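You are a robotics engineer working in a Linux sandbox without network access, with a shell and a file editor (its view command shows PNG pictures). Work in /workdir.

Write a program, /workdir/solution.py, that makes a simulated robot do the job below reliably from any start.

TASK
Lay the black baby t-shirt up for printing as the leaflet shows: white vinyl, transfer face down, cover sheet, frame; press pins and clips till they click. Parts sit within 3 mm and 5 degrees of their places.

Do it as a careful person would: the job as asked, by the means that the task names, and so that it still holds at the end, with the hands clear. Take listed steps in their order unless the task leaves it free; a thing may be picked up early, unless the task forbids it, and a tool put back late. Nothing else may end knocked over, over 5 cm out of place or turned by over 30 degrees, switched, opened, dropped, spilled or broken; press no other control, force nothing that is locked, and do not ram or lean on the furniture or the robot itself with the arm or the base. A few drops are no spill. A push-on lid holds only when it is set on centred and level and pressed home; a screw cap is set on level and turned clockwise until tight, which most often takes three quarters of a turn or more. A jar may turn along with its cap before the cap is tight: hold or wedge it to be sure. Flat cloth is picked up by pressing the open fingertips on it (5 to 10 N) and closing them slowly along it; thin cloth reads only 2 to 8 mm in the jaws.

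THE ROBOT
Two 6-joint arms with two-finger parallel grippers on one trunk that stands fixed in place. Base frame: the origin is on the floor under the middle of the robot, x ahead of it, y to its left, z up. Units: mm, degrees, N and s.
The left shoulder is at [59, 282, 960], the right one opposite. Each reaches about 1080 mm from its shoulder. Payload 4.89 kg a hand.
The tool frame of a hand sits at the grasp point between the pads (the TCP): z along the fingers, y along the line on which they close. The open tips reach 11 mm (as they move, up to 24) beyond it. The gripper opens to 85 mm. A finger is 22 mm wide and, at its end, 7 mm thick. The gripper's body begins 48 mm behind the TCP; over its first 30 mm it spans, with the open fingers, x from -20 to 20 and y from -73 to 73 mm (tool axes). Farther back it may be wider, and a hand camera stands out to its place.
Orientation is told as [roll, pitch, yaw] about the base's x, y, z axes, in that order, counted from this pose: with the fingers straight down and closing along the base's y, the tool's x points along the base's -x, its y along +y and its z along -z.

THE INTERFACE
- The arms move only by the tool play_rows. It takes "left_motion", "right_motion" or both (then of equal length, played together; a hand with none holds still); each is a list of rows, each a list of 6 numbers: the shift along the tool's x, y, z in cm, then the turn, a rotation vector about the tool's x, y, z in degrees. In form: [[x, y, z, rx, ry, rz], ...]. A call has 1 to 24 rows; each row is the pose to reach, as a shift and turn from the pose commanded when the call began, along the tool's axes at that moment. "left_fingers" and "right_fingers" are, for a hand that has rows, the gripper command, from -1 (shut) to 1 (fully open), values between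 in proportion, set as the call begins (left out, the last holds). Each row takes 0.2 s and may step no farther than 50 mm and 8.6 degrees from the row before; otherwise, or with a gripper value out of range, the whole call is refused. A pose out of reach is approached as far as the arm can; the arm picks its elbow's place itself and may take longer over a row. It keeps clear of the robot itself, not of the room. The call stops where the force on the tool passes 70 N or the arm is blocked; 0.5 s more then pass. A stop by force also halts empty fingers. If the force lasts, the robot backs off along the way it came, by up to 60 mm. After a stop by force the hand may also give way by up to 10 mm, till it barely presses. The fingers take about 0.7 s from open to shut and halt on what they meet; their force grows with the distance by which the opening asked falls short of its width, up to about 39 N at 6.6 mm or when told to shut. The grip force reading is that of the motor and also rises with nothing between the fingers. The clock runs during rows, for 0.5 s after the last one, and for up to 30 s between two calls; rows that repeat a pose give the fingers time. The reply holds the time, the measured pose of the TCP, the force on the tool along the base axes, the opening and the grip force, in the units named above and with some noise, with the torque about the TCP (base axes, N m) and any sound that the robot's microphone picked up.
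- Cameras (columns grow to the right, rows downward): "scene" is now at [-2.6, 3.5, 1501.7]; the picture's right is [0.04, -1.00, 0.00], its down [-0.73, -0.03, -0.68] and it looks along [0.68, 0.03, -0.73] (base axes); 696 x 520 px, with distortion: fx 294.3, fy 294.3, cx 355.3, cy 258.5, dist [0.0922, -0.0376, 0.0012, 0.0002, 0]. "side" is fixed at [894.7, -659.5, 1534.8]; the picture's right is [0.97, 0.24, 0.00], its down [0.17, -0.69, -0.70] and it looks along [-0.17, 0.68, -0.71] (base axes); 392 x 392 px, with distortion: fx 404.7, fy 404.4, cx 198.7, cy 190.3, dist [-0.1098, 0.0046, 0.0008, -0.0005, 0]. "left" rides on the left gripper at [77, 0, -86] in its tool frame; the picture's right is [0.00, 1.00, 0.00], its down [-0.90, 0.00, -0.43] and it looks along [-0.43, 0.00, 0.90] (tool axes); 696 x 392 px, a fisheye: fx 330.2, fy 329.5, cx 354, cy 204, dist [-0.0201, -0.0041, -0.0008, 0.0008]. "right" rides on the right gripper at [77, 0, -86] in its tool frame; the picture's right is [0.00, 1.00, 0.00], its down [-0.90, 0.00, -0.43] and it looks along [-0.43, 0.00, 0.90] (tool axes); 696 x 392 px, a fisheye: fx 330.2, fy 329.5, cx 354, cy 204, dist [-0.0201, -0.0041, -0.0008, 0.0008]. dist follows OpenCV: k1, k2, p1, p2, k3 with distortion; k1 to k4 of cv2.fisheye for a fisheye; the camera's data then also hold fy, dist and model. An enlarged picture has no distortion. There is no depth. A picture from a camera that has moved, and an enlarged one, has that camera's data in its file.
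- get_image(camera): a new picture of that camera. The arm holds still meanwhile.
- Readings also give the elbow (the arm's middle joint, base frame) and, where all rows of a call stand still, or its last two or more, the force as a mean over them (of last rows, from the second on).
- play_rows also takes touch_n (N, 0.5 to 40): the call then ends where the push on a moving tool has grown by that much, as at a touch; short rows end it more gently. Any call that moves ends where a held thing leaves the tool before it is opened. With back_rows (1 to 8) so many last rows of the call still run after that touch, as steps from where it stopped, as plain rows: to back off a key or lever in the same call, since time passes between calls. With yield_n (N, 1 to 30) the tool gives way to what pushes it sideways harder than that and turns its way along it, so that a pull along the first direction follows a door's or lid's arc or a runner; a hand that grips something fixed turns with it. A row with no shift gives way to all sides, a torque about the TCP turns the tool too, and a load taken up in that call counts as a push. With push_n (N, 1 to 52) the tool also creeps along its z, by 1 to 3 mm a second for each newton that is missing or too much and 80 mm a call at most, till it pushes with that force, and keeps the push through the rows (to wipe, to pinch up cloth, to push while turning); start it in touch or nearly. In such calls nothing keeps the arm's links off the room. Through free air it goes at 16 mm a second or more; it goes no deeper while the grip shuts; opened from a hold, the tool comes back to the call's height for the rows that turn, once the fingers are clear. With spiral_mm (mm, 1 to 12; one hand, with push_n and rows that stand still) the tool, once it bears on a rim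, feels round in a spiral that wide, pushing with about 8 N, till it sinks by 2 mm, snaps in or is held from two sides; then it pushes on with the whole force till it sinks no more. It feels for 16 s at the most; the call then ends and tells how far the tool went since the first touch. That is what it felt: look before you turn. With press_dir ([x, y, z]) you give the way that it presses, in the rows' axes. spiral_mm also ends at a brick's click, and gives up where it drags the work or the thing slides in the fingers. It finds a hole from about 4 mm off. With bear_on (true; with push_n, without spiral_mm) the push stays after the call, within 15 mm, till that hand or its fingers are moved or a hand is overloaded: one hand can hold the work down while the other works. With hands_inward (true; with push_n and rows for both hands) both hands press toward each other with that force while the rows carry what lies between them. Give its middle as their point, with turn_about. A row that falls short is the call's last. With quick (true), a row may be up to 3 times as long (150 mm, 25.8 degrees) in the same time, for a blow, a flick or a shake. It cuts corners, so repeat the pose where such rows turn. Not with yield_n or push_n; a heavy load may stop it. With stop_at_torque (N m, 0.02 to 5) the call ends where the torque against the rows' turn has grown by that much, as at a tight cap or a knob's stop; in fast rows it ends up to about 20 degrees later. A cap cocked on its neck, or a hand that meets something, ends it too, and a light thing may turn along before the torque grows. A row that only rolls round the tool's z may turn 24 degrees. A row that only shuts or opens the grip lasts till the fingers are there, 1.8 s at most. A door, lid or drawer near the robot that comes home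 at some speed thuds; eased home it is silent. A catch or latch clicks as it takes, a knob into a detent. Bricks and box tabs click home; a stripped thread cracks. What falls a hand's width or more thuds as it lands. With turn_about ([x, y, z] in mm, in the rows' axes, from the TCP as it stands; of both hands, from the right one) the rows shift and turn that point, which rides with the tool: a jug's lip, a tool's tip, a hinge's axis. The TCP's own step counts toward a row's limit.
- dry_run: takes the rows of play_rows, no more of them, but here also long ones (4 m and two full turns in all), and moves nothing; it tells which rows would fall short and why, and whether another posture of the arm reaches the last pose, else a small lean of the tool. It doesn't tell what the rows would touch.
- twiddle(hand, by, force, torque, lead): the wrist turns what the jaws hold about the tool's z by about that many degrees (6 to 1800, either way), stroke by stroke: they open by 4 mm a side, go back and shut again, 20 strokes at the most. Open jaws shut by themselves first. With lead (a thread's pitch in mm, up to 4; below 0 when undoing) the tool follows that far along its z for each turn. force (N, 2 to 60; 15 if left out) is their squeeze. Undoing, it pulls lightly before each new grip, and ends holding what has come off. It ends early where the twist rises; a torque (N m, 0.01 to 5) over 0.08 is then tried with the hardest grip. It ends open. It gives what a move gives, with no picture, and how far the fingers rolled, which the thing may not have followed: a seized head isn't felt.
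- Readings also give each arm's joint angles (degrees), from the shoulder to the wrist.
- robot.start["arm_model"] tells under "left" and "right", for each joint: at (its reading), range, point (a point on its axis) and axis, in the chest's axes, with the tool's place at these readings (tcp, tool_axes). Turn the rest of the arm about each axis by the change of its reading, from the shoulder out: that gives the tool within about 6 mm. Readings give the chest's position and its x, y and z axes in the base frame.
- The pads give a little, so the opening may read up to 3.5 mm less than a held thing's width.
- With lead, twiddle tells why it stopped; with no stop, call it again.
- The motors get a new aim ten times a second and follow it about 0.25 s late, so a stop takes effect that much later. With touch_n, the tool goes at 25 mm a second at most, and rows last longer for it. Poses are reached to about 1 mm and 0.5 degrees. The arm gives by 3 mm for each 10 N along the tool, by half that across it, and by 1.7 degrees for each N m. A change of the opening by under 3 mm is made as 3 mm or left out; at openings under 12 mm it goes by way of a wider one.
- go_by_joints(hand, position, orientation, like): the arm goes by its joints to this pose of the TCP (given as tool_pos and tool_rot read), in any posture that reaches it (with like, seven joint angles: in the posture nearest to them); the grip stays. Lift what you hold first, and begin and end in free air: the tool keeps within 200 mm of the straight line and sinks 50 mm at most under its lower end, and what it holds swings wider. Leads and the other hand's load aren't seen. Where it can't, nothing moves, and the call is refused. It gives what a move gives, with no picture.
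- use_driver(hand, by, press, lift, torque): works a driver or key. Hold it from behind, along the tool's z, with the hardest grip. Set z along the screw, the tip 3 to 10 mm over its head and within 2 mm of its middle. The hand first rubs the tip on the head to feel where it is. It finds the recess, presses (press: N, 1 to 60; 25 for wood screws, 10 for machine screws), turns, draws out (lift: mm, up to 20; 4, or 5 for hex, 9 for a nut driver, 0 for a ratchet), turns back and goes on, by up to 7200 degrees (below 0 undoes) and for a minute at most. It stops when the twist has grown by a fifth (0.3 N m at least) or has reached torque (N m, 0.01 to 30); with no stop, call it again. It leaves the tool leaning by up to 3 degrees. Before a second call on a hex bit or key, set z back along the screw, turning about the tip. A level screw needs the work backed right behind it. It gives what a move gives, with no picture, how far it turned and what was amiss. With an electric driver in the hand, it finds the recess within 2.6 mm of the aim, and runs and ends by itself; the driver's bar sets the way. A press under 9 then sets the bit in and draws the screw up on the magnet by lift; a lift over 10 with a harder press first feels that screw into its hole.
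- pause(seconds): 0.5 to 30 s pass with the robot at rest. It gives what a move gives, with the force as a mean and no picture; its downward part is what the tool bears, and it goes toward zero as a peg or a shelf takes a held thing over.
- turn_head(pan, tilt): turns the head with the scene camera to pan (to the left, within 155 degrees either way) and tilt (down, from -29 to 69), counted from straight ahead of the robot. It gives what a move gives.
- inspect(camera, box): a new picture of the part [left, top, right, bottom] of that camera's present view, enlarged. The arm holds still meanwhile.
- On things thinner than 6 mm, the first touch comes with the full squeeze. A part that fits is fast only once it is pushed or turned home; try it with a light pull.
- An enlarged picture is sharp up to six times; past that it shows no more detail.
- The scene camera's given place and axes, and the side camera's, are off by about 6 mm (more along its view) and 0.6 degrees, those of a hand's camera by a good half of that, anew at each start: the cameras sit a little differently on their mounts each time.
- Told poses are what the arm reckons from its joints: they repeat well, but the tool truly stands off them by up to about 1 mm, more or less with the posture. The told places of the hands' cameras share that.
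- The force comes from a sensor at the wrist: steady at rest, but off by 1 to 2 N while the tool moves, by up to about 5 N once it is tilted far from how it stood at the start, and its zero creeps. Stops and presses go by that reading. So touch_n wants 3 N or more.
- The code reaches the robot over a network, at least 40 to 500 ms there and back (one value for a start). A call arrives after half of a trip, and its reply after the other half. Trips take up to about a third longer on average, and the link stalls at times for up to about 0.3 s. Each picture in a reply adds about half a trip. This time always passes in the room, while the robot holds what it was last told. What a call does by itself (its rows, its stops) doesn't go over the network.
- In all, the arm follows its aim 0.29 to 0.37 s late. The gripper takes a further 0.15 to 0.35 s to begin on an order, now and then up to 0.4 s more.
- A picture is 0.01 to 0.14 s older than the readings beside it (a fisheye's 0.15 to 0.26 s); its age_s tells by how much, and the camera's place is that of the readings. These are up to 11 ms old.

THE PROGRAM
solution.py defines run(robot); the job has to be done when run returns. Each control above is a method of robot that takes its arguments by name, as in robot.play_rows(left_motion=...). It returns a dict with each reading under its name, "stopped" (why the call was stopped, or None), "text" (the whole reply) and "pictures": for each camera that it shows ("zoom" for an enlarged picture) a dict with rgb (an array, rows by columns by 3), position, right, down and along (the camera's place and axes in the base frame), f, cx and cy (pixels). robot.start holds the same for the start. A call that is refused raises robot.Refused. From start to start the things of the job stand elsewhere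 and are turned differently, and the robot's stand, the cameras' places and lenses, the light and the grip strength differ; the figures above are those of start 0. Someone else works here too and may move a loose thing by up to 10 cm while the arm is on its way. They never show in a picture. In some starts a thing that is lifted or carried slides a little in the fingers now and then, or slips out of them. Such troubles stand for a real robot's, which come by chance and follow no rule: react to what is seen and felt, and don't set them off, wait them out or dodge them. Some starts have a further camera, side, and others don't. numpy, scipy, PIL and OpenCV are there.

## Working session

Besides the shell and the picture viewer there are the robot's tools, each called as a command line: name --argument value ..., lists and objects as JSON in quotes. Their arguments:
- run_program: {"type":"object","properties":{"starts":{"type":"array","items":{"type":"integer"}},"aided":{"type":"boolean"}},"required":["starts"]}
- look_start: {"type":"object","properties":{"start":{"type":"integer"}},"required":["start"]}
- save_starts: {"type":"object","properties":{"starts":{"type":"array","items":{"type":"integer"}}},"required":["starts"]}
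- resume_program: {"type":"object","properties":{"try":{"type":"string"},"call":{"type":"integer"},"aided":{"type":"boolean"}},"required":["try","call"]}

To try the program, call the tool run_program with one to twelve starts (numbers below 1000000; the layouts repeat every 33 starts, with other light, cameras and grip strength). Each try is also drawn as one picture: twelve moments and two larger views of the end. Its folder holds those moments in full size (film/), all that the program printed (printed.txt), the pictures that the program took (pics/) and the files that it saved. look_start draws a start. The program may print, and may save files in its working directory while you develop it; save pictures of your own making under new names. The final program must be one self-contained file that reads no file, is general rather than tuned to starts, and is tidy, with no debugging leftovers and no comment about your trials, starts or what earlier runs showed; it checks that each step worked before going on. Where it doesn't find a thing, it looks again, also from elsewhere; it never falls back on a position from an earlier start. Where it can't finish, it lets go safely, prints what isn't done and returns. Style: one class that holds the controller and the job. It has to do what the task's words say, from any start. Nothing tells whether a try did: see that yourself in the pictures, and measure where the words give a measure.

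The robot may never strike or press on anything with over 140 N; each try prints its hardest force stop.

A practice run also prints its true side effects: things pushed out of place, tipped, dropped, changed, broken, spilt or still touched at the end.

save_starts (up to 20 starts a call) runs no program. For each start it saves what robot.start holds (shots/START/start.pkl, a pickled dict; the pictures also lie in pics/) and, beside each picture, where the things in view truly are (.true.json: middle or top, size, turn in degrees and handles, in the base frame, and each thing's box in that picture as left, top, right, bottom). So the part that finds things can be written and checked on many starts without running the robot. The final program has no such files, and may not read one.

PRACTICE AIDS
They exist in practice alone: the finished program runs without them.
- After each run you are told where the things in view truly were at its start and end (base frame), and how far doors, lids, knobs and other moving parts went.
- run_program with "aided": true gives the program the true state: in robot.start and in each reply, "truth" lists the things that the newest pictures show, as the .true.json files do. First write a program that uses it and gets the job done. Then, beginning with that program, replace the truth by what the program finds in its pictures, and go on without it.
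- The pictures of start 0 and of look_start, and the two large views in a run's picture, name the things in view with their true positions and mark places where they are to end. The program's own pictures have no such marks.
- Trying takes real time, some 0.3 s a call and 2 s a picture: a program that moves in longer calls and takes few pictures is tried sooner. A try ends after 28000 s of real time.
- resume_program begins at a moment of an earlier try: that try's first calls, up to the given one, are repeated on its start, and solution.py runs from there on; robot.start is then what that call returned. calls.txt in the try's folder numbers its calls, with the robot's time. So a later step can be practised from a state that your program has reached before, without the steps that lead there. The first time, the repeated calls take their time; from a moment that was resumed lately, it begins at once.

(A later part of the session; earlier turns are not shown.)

View /workdir/v/m.png

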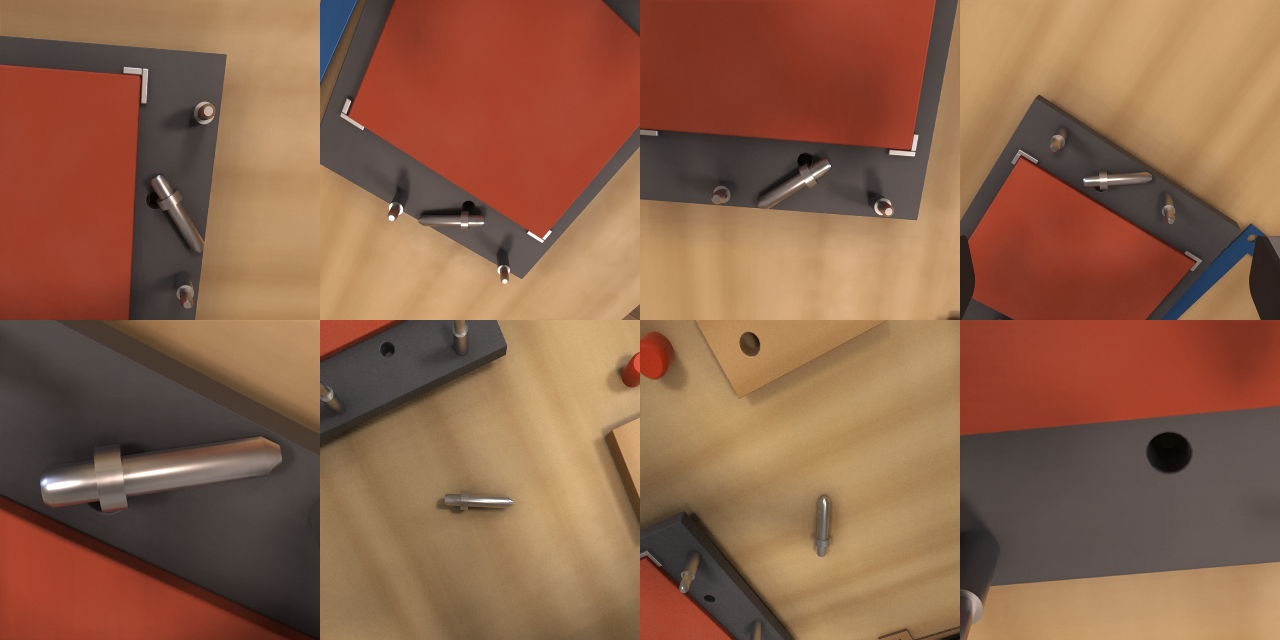

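```bash
cd /workdir && ls && wc -l src/* && cat build.sh && cat ed.py && cat d3.py && cat d7.py
```

```text
__pycache__
base0.py
build.sh
cal0.py
cal1.py
ck.py
col.py
core.py
d0.pkl
d1.py
d2.py
d3.py
d4.py
d5.py
d6.py
d7.py
devlib.py
dims.py
ed.py
geo.py
lay.py
le0.pkl
lg.sh
mm.py
mont.py
off.py
ok.py
pics
runs
shots
sl.py
solution.py
src
src_bak1
src_bak2
start0
t1.py
t10.py
t11.py
t12.py
t13.py
t2.py
t3.py
t4.py
t5.py
t6.py
t7.py
t8.py
t9.py
truths.py
v
   113 src/00_head.py
    76 src/10_math.py
   173 src/20_body.py
   180 src/30_move.py
   314 src/40_see.py
   146 src/50_find.py
   292 src/55_spot.py
   388 src/60_plan.py
   449 src/70_skills.py
     4 src/90_run.py
  2135 total
#!/bin/bash
# usage: build.sh [dev tail]
cd /workdir; cat src/[0-8]*.py > core.py
if [ -n "$1" ]; then cat core.py devlib.py $1 > solution.py; else cat core.py src/9*.py > solution.py; fi
python3 -m py_compile solution.py
def sub(f,a,b,n=1):
    f='src/'+f if '/' not in f and f[0].isdigit() else f
    s=open(f).read(); assert s.count(a)>=1,(f,a); assert n==0 or s.count(a)==n,(f,a,s.count(a)); open(f,'w').write(s.replace(a,b))
def swap(f,name,new):
    """replace a whole method (with its decorators) by new text"""
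    import re
    f='src/'+f; s=open(f).read()
    m=re.search(r'(?:    @[^\n]*\n)*    def '+name+r'\(.*?(?=\n\n    (?:@|def |# ---)|\n*\Z)',s,re.S); assert m,name
    new=new.strip('\n')
    open(f,'w').write(s[:m.start()]+new+s[m.end()+(0 if new else 2):])
def run(robot):
    J=Dev(robot)
    try:
        if CK: J.restore(CK)
        else: J.find_workplace()
        J.lay_up()
        for h in J.HANDS: J.park(h)
    except SystemExit: pass
    except Exception as e:
        J.say(traceback.format_exc()); print('ERR',repr(e))
    finally:
        J.dump(); print('laid',len(J.laid),'cpu',round(time.process_time()),'wall',round(time.time()-J.t0))
P={'flat':.25,'pin':.3,'clip':.3}; MAXD=4
class Inj(Dev):
    drops=0; plan=None
    def pick(self,name,move):
        self.plan=None; super().pick(name,move)
        if not hasattr(self,'rng'): self.rng=np.random.default_rng(int(abs(self.platen['left'][0,3]*1000))%100000)
        if self.drops<MAXD and self.rng.random()<P.get(self.kind(name),P['flat']): self.plan=self.rng.uniform(0.05,1.15)
    def follow(self,hand,path,opening=None):
        if self.held and self.plan is not None and self.held['hand']==hand:
            share,self.plan=self.plan,None; path=np.asarray(path); k=min(int(len(path)*share),len(path)-1); self.drops+=1
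            if k: super().follow(hand,path[:k])
            self.say('INJECT',self.held['name'],round(share,2))
            self.rows(hand,list(path[k:k+4])+[path[min(k+3,len(path)-1)]]*2,self.held['hold'].opening)
        return super().follow(hand,path,opening)
Dev=Inj
```

```bash
cd /workdir && cat src/00_head.py src/10_math.py src/20_body.py
```

```text
"""Lay a baby t-shirt up on its printing platen, step by step as the leaflet shows.

Lengths are in mm and angles in degrees; a pose is a 4 x 4 matrix. The platen's own frame lies on
its top face midway between the two pin holes, with y toward the collar end. Each flat part's frame
lies on its underside, so that it coincides with the platen's in plan once the part is laid.
"""
import collections
import contextlib
import functools
import itertools
import re

import cv2
import numpy as np
from scipy.spatial import cKDTree
from scipy.spatial.transform import Rotation


class LayUp:
    """Controller and job."""

    # ---- The robot.
    HANDS = ("left", "right")
    SIDE = {"left": 1, "right": -1}
    DOWN = np.diag([-1.0, 1.0, -1.0, 1.0])
    LENS = np.array([[0, -0.9026, -0.4305, 77], [1, 0, 0, 0], [0, -0.4305, 0.9026, -86], [0, 0, 0, 1]])
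    SHOULDER = (60.0, 420.0, 960.0)
    UPPER_ARM, FOREARM, WRIST_ASIDE, WRIST_AHEAD, WRIST_TO_TCP = 425.0, 392.0, 134.0, 100.0, 242.0
    STRETCH_LIMIT, ROLL_LIMIT = 811.0, 168.0

    # ---- The workplace: boxes (x0, x1, y0, y1, z0, z1) about the middle of the work table's top.
    TABLE_HEIGHT = 720.0
    TABLE_FROM_PLATEN = (0.0, 108.0, 0.0, 90.0)
    TABLE_HALF = (300.0, 349.0)
    CUPBOARD = [(-305, 320, 347, 1100, 147, 186), (-295, 320, 358, 1100, -720, 150)]
    NEIGHBOURS = [(5, 135, 385, 500, 180, 214), (165, 260, 405, 535, 180, 410),
                  (-85, 320, -1100, -349, -30, 22), (-20, 230, -620, -408, 20, 140),
                  (305, 400, -1100, 1100, -720, 900)]
    LEAFLET = dict(foot=166.0, y=(-322.0, 102.0), lean=20.0, length=310.0)

    # ---- The platen and the parts.
    PLATEN_HEIGHT = 22.0
    PLATEN = (-102, 102, -70, 106)
    PIN_HOLES = ((-73.0, 0.0), (73.0, 0.0))
    POSTS = ((-92.0, -43.0), (92.0, -43.0), (-92.0, 43.0), (92.0, 43.0))
    POST_TOP, PIN_TOP = 36.0, 36.0
    PIN_LENGTH, PIN_STUB = 47.0, 11.0
    CLIP_RADIUS, CLIP_HEIGHT = 8.0, 18.0
    # plates: (x0, x1, y0, y1); holes: (x, y, r); tabs: (x, y, turn, width, gauge, top); seat: over the platen.
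    FLAT = {
        "pad": dict(plates=((-62, 62, -57, 93), (26, 52, 93, 106)), thick=4.0, holes=(),
                    tabs=((39, 104.5, 0, 26, 3.0, 23.5),), seat=1.2),
        "shirt": dict(plates=((-62, 62, -56.5, 93.5), (-84, 84, -15.5, 15.5), (-18, 18, 93.5, 114)), thick=2.5,
                      holes=((-73, 0, 4.5), (73, 0, 4.5)), tabs=((0, 112.5, 0, 36, 3.0, 30),), seat=7.5),
        "vinyl": dict(plates=((-83, 83, -48, 48), (-59, -31, -68, -48)), thick=0.8,
                      holes=((-73, 0, 4.6), (73, 0, 4.6)), tabs=((-45, -67.4, 0, 28, 1.2, 19),), seat=20.0),
        "transfer": dict(plates=((-83, 83, -48, 48), (-14, 14, -68, -48)), thick=0.8,
                         holes=((-73, 0, 4.6), (73, 0, 4.6)), tabs=((0, -67.4, 0, 28, 1.2, 19),), seat=21.0),
        "cover": dict(plates=((-83, 83, -48, 48), (31, 59, -68, -48)), thick=0.8,
                      holes=((-73, 0, 4.6), (73, 0, 4.6)), tabs=((45, -67.4, 0, 28, 1.2, 19),), seat=22.0),
        "frame": dict(plates=((-101, -80, -52, 52), (80, 101, -52, 52), (-80, 80, -52, -36), (-80, 80, 36, 52)),
                      thick=2.0, holes=tuple((x, y, 3.4) for x, y in POSTS),
                      tabs=((-99.5, 0, 90, 30, 3.0, 23), (99.5, 0, 90, 30, 3.0, 23)), seat=23.0),
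    }
    PAD_SQUASH = 0.165  # by this share the soft pad shortens between the fingers
    CLOTH = (-56, 56, -50, 79, 0, 12)
    PARTS = ("pad", "pin 1", "pin 2", "shirt", "vinyl", "transfer", "cover", "frame",
             "clip 1", "clip 2", "clip 3", "clip 4")
    # Round parts, as (height, radius) from the lower end.
    ROUND = {"pin": ((0, 4), (11, 4), (11, 6.5), (16, 6.5), (16, 4), (43.5, 4), (47, 1.7)),
             "clip": ((0, 8), (16.3, 8), (18, 6.4))}
    PIN_PATCHES = ((-1, (-29, 29, -9, 9)), (0, (-25, 25, -6, 6)), (1, (-23, 23, -3.5, 3.5)))
    BLOCK, BLOCK_HOLES = (-40, 40, -18, 18, 0, 14), ((-22.0, 0, 4.7), (22.0, 0, 4.7))
    CLIP_SEAT = 27.0
    HOVER, DRAG_STEP = 50.0, 90.0
    MARGINS = (1.2, 0.2)  # the room that the fingers are given: as a rule, and where nothing else will do
    SEARCH = ((0, 0), (1.6, 0), (-1.6, 0), (0, 1.6), (0, -1.6))
    # A hold: the tool's pose in the thing's frame, the opening to come with and the width held.
    Hold = collections.namedtuple("Hold", "cost hand grip opening width")
    # A move: "lay" a part in its place, "shift" it on the table or "drag" it; out clears the platen first.
    Move = collections.namedtuple("Move", "how hold goal out")
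    # Tones are log(red / green), log(blue / green) and log brightness; COLOURS are less the table's.
    WOOD = (0.25, -0.42, 4.8)
    COLOURS = {"table": (0.0, 0.0, 0.0), "table in half shade": (0.02, 0.0, -0.25), "table in shade": (0.02, 0.0, -0.5),
               "red": (0.72, -0.04, -0.45), "shirt": (-0.17, 0.33, -1.25), "platen": (-0.18, 0.35, -0.5),
               "vinyl": (-0.33, 0.42, 0.15), "transfer": (-0.16, 0.29, 0.42), "frame": (-0.68, 0.8, -0.6),
               "cover": (0.23, -0.2, -0.48), "cover in glare": (0.15, -0.03, -0.28)}

    class Setback(Exception):
        """A step went wrong and may be tried again."""

    class Astray(Setback):
        """A setback after which the parts have to be sought anew."""

    def __init__(self, robot):
        self.robot = robot
        self.state = dict(robot.start)
        self.lenses = {hand: {key: robot.start["pictures"][hand][key] for key in ("f", "cx", "cy")}
                       for hand in self.HANDS}
        self.lens_error = {hand: np.eye(4) for hand in (*self.HANDS, "scene")}
        self.wood = {}
        self.platen = {}
        self.table = None
        self.furniture = None
        self.things = {}
        self.laid = []
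        self.held = None
        self.heard = ""
        self.failed = []
        self.upset = None
        self.lost_track = True
        self.margin = self.MARGINS[0]

    # ------------------------------------------------------------------ poses

    @staticmethod
    def pose(shift=(0, 0, 0), turn=(0, 0, 0)):
        """The pose with this position and rotation vector."""
        result = np.eye(4)
        result[:3, :3] = cv2.Rodrigues(np.radians(np.asarray(turn, float)))[0]
        result[:3, 3] = shift
        return result

    @classmethod
    def level(cls, x, y, z, yaw=0.0):
        return cls.pose((x, y, z), (0, 0, yaw))

    @staticmethod
    def apply(pose, points):
        return np.asarray(points, float) @ pose[:3, :3].T + pose[:3, 3]

    @staticmethod
    def shifted(pose, shift):
        """The pose moved along the base axes."""
        result = pose.copy()
        result[:3, 3] += shift
        return result

    @classmethod
    def raised(cls, pose, height):
        return cls.shifted(pose, (0, 0, height))

    @staticmethod
    def twist(pose):
        """Position and rotation vector of a pose, as six numbers."""
        return np.r_[pose[:3, 3], Rotation.from_matrix(pose[:3, :3]).as_rotvec(degrees=True)]

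    @staticmethod
    def yaw_of(pose):
        return np.degrees(np.arctan2(pose[1, 0] - pose[0, 1], pose[0, 0] + pose[1, 1]))

    @staticmethod
    def tilt_of(pose):
        return np.degrees(np.arccos(np.clip(pose[2, 2], -1, 1)))

    @classmethod
    def tool_pose(cls, tips, yaw, lean=0.0, roll=0.0, opening=0.0):
        """The tool pose with the fingertips at a point; lean > 0 lifts the camera's side."""
        result = cls.level(*tips, yaw) @ cls.pose(turn=(roll, lean, 0)) @ cls.DOWN
        return result @ cls.pose((0, 0, -cls.tip_reach(opening)))

    @staticmethod
    def tip_reach(opening):
        """How far the fingertips stand beyond the TCP."""
        return np.sqrt(57.5 ** 2 - (opening / 2 - 5.7) ** 2) - 33.0

    @classmethod
    def blend(cls, start, end, long_way=False, step=12.0):
        """Poses from start (left out) to end; the yaw and the lean within it change evenly."""
        parts = []
        for pose in (start, end):
            upright = pose @ cls.DOWN
            yaw = cls.yaw_of(upright)
            parts.append((yaw, cls.twist(cls.level(0, 0, 0, -yaw) @ upright)[3:]))
        (yaw, lean), (end_yaw, end_lean) = parts
        turn = (end_yaw - yaw + 180) % 360 - 180
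        if long_way:
            turn -= 360 * np.sign(turn)
        shift = end[:3, 3] - start[:3, 3]
        angle = abs(turn) + np.linalg.norm(end_lean - lean)
        count = int(max(1, np.ceil(np.linalg.norm(shift) / step), np.ceil(angle * 3 / step)))
        share = np.arange(1, count + 1)[:, None] / count
        turns = (Rotation.from_rotvec((yaw + turn * share) * [0, 0, 1], degrees=True)
                 * Rotation.from_rotvec(lean + (end_lean - lean) * share, degrees=True))
        poses = np.tile(np.eye(4), (count, 1, 1))
        poses[:, :3, :3] = turns.as_matrix() @ cls.DOWN[:3, :3]
        poses[:, :3, 3] = start[:3, 3] + shift * share
        return poses

    # ------------------------------------------------------------------ the robot's body and the room

    def arm(self, hand, poses):
        """The arm's posture at tool poses: its spare stretch, its wrist's roll and bend, and its joints' places."""
        side = self.SIDE[hand]
        base = np.multiply(self.SHOULDER, (1, side, 1))
        along = poses[:, :3, 2]
        wrist = poses[:, :3, 3] - self.WRIST_TO_TCP * along
        to_wrist = wrist - base
        spread = np.maximum(np.hypot(to_wrist[:, 0], to_wrist[:, 1]), self.WRIST_ASIDE)
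        pan = np.arctan2(to_wrist[:, 1], to_wrist[:, 0]) + side * np.arcsin(self.WRIST_ASIDE / spread)
        out = np.stack([np.cos(pan), np.sin(pan), 0 * pan], 1)
        across = np.cross([0, 0, 1.0], out)
        ahead = np.cross(along, across)
        bend = np.linalg.norm(ahead, axis=1)
        ahead /= np.maximum(bend, 1e-9)[:, None]
        knuckle = wrist - self.WRIST_AHEAD * ahead
        far, high = np.sum((knuckle - base) * out, 1), knuckle[:, 2] - base[2]
        stretch = np.hypot(far, high)
        cosine = (self.UPPER_ARM ** 2 + stretch ** 2 - self.FOREARM ** 2) / (2 * self.UPPER_ARM * stretch)
        rise = np.arctan2(high, far) + np.arccos(np.clip(cosine, -1, 1))
        elbow = base + self.UPPER_ARM * (np.cos(rise)[:, None] * out + np.sin(rise)[:, None] * [0, 0, 1])
        roll = np.degrees(np.arctan2(-np.sum(poses[:, :3, 1] * ahead, 1), -np.sum(poses[:, :3, 0] * ahead, 1)))
        return self.STRETCH_LIMIT - stretch, roll, bend, (base, elbow, knuckle, wrist, -side * across)

    def links(self, hand, poses):
        """Balls (x, y, z, r) along the arm's links at tool poses."""
        base, elbow, knuckle, wrist, inward = self.arm(hand, poses)[3]
        along = poses[:, :3, 2]
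        links = [((base + elbow) / 2 + 138 * inward, elbow + 138 * inward, 3, 58),
                 (elbow + 138 * inward, elbow - 10 * inward, 3, 62),
                 (elbow + 7 * inward, knuckle - 127 * inward, 11, 62),
                 (knuckle - 147 * inward, knuckle - 90 * inward, 3, 62),
                 (knuckle - 90 * inward, knuckle, 3, 50),
                 (knuckle, wrist + 0.1 * (wrist - knuckle), 4, 48),
                 (wrist - 20 * along, wrist + 90 * along, 5, 45)]
        return np.stack([np.c_[a + (b - a) * share, np.full(len(a), radius)]
                         for a, b, count, radius in links for share in np.linspace(0, 1, count)], 1)

    def reach(self, hand, poses):
        """Spare stretch at each pose; below 0 where the arm can't take it."""
        spare, roll, bend, _ = self.arm(hand, np.asarray(poses))
        return np.where((np.abs(roll) > self.ROLL_LIMIT) | (bend < 0.4) | (spare > 560), -100.0, spare)

    @classmethod
    @functools.cache
    def gripper(cls, opening):
        """Balls (x, y, z, r) that fill the gripper, in the tool frame."""
        half, tip = opening / 2, cls.tip_reach(opening)
        crank = np.array([57 + 5 * opening / 85, -65 - 24 * opening / 85])
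        balls = []
        for s in (-1, 1):
            balls += [(x, s * (half + y), tip - 1, 1) for x in (-10, 0, 10) for y in (1, 6.5)]
            balls += [(x, s * (half + 3.8), tip - z, 3.8) for x in (-7.4, 0, 7.4) for z in range(4, 38, 5)]
            balls += [(x, s * (half + 8), tip - z, 4.5) for x in (-4, 4) for z in range(11, 40, 7)]
            balls += [(x, s * (half + y), tip - z, 8) for x in (-7, 7) for y, z in ((8, 44), (17, 48))]
            for share in np.linspace(0, 1, 5):
                y, z = np.array([half + 25.5, tip - 51]) * (1 - share) + crank * share
                balls += [(x, s * y, z, 8.5) for x in (-8, 8)]
                y, z = np.array([half + 7.5, tip - 54]) * (1 - share) + np.array([13, -72]) * share
                balls += [(x, s * y, z, 7.5) for x in (-12.5, 0, 12.5)]
            balls += [(0, s * 20, -72, 23), (0, s * 45, -78, 12)]
        balls += [(0, 0, z, 39) for z in (-98, -116, -134)]
        balls += [(81, 0, -94, 22), (58, 0, -108, 9)]
        balls += [(-40, y, z, 15) for y in (-6, 6) for z in (-80, -98)]
        return np.array(balls, float)

    @staticmethod
    def solids(pose, boxes, rounding=0.0):
        """Rows of (turn 9, middle 3, half size 3, rounding in plan) for boxes given in a pose's frame."""
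        boxes = np.asarray(boxes, float).reshape(-1, 3, 2)
        middles = boxes.mean(2) @ pose[:3, :3].T + pose[:3, 3]
        turns = np.tile(pose[:3, :3].ravel(), (len(boxes), 1))
        return np.c_[turns, middles, np.ptp(boxes, axis=2) / 2, np.full(len(boxes), rounding)]

    @classmethod
    def rod(cls, pose, x, y, radius, bottom, top):
        return cls.solids(pose, [(x - radius, x + radius, y - radius, y + radius, bottom, top)], radius)

    @staticmethod
    def gaps(balls, solids):
        """Distance from each ball (any leading shape) to the nearest solid."""
        flat = balls.reshape(-1, 4)
        nearest = np.full(len(flat), 200.0)
        low, high = flat[:, :3].min(0) - 100, flat[:, :3].max(0) + 100
        for row in solids:
            turn, middle, half, rounding = row[:9].reshape(3, 3), row[9:12], row[12:15], row[15]
            extent = np.abs(turn) @ half
            if np.any(middle + extent < low) or np.any(middle - extent > high):
                continue
            q = np.abs((flat[:, :3] - middle) @ turn) - half
            qx, qy = q[:, 0] + rounding, q[:, 1] + rounding
            plan = np.hypot(np.maximum(qx, 0), np.maximum(qy, 0)) + np.minimum(np.maximum(qx, qy), 0) - rounding
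            gap = np.hypot(np.maximum(plan, 0), np.maximum(q[:, 2], 0)) + np.minimum(np.maximum(plan, q[:, 2]), 0)
            nearest = np.minimum(nearest, gap - flat[:, 3])
        return nearest.reshape(balls.shape[:-1])

    @staticmethod
    def carried(poses, balls):
        """Balls given in the tool frame, at each of the poses."""
        points = np.einsum("nij,kj->nki", poses[:, :3, :3], balls[:, :3]) + poses[:, None, :3, 3]
        return np.dstack([points, np.tile(balls[:, 3], (len(poses), 1))])

    def set_table(self, table):
        """Places the furniture round the work table."""
        self.table = table
        leaf = self.LEAFLET
        foot = table @ self.pose((leaf["foot"], 0, 0), (0, leaf["lean"], 0))
        self.furniture = np.vstack([self.solids(table, self.CUPBOARD + self.NEIGHBOURS),
                                    self.solids(foot, [(0, 150, *leaf["y"], 0, leaf["length"])])])

    @staticmethod
    def kind(name):
        return name.split()[0]

    def shape(self, name, pose):
        """The solids of one thing. A pin's or clip's frame has z along it, from its lower end."""
        kind = self.kind(name)
        if kind == "pin":
            return np.vstack([self.rod(pose, 0, 0, 4, 0, self.PIN_LENGTH),
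                              self.rod(pose, 0, 0, 6.5, self.PIN_STUB, self.PIN_STUB + 5)])
        if kind == "clip":
            return self.rod(pose, 0, 0, self.CLIP_RADIUS, 0, self.CLIP_HEIGHT)
        if kind == "block":
            return self.solids(pose, [self.BLOCK])
        if kind == "platen":
            return np.vstack([self.solids(pose, [(*self.PLATEN, -self.PLATEN_HEIGHT, 0)])]
                             + [self.rod(pose, x, y, 4.5, 0, self.POST_TOP) for x, y in self.POSTS])
        part = self.FLAT[kind]
        rows = [self.solids(pose, [(*plate, 0, part["thick"]) for plate in part["plates"]]
                            + [self.CLOTH] * (kind == "shirt"))]
        for x, y, turn, width, gauge, top in part["tabs"]:
            rows.append(self.solids(pose @ self.level(x, y, 0, turn),
                                    [(-width / 2, width / 2, -gauge / 2, gauge / 2, 0, top)]))
        return np.vstack(rows)

    def clutter(self, *without):
        """The solids of everything on the table but the named things."""
        rows = [self.shape(name, pose) for name, pose in self.things.items() if name not in without]
        return np.vstack(rows + [np.zeros((0, 16))])

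    def filling(self, name, step=10.0):
        """Small balls over the faces of a thing, in its own frame."""
        balls = []
        for row in self.shape(name, np.eye(4)):
            half, rounding = row[12:15], row[15]
            inner = half - [rounding, rounding, min(rounding, half[2])]
            grid = np.meshgrid(*[np.linspace(-h, h, int(np.ceil(2 * h / step)) + 1) for h in inner])
            points = np.stack(grid, -1).reshape(-1, 3) @ row[:9].reshape(3, 3).T + row[9:12]
            balls.append(np.c_[points, np.full(len(points), rounding)])
        return np.vstack(balls)

    def room(self, hand, poses, opening, clutter=None, load=None):
        """Least gap at each pose between arm, gripper or load and the room; below 0 if out of reach."""
        poses = np.asarray(poses)
        result = np.where(self.reach(hand, poses) < 0, -100.0, 100.0)
        able = result > 0
        if self.furniture is None or not able.any():
            return result
        hand_balls = self.gripper(opening)
        balls = self.carried(poses[able], hand_balls if load is None else np.vstack([hand_balls, load]))
        links = self.links(hand, poses[able])
        top = self.table[2, 3]
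        bulky = np.flatnonzero(hand_balls[:, 3] > 5)
        least = [self.gaps(balls, self.furniture).min(1) - 2,
                 self.gaps(links, self.furniture).min(1) - 6,
                 (links[..., 2] - links[..., 3]).min(1) - top - 70,
                 (balls[:, bulky, 2] - balls[:, bulky, 3]).min(1) - top - 4]
        if clutter is not None:
            least.append(self.gaps(balls, clutter).min(1))
        result[able] = np.min(least, axis=0)
        return result
```

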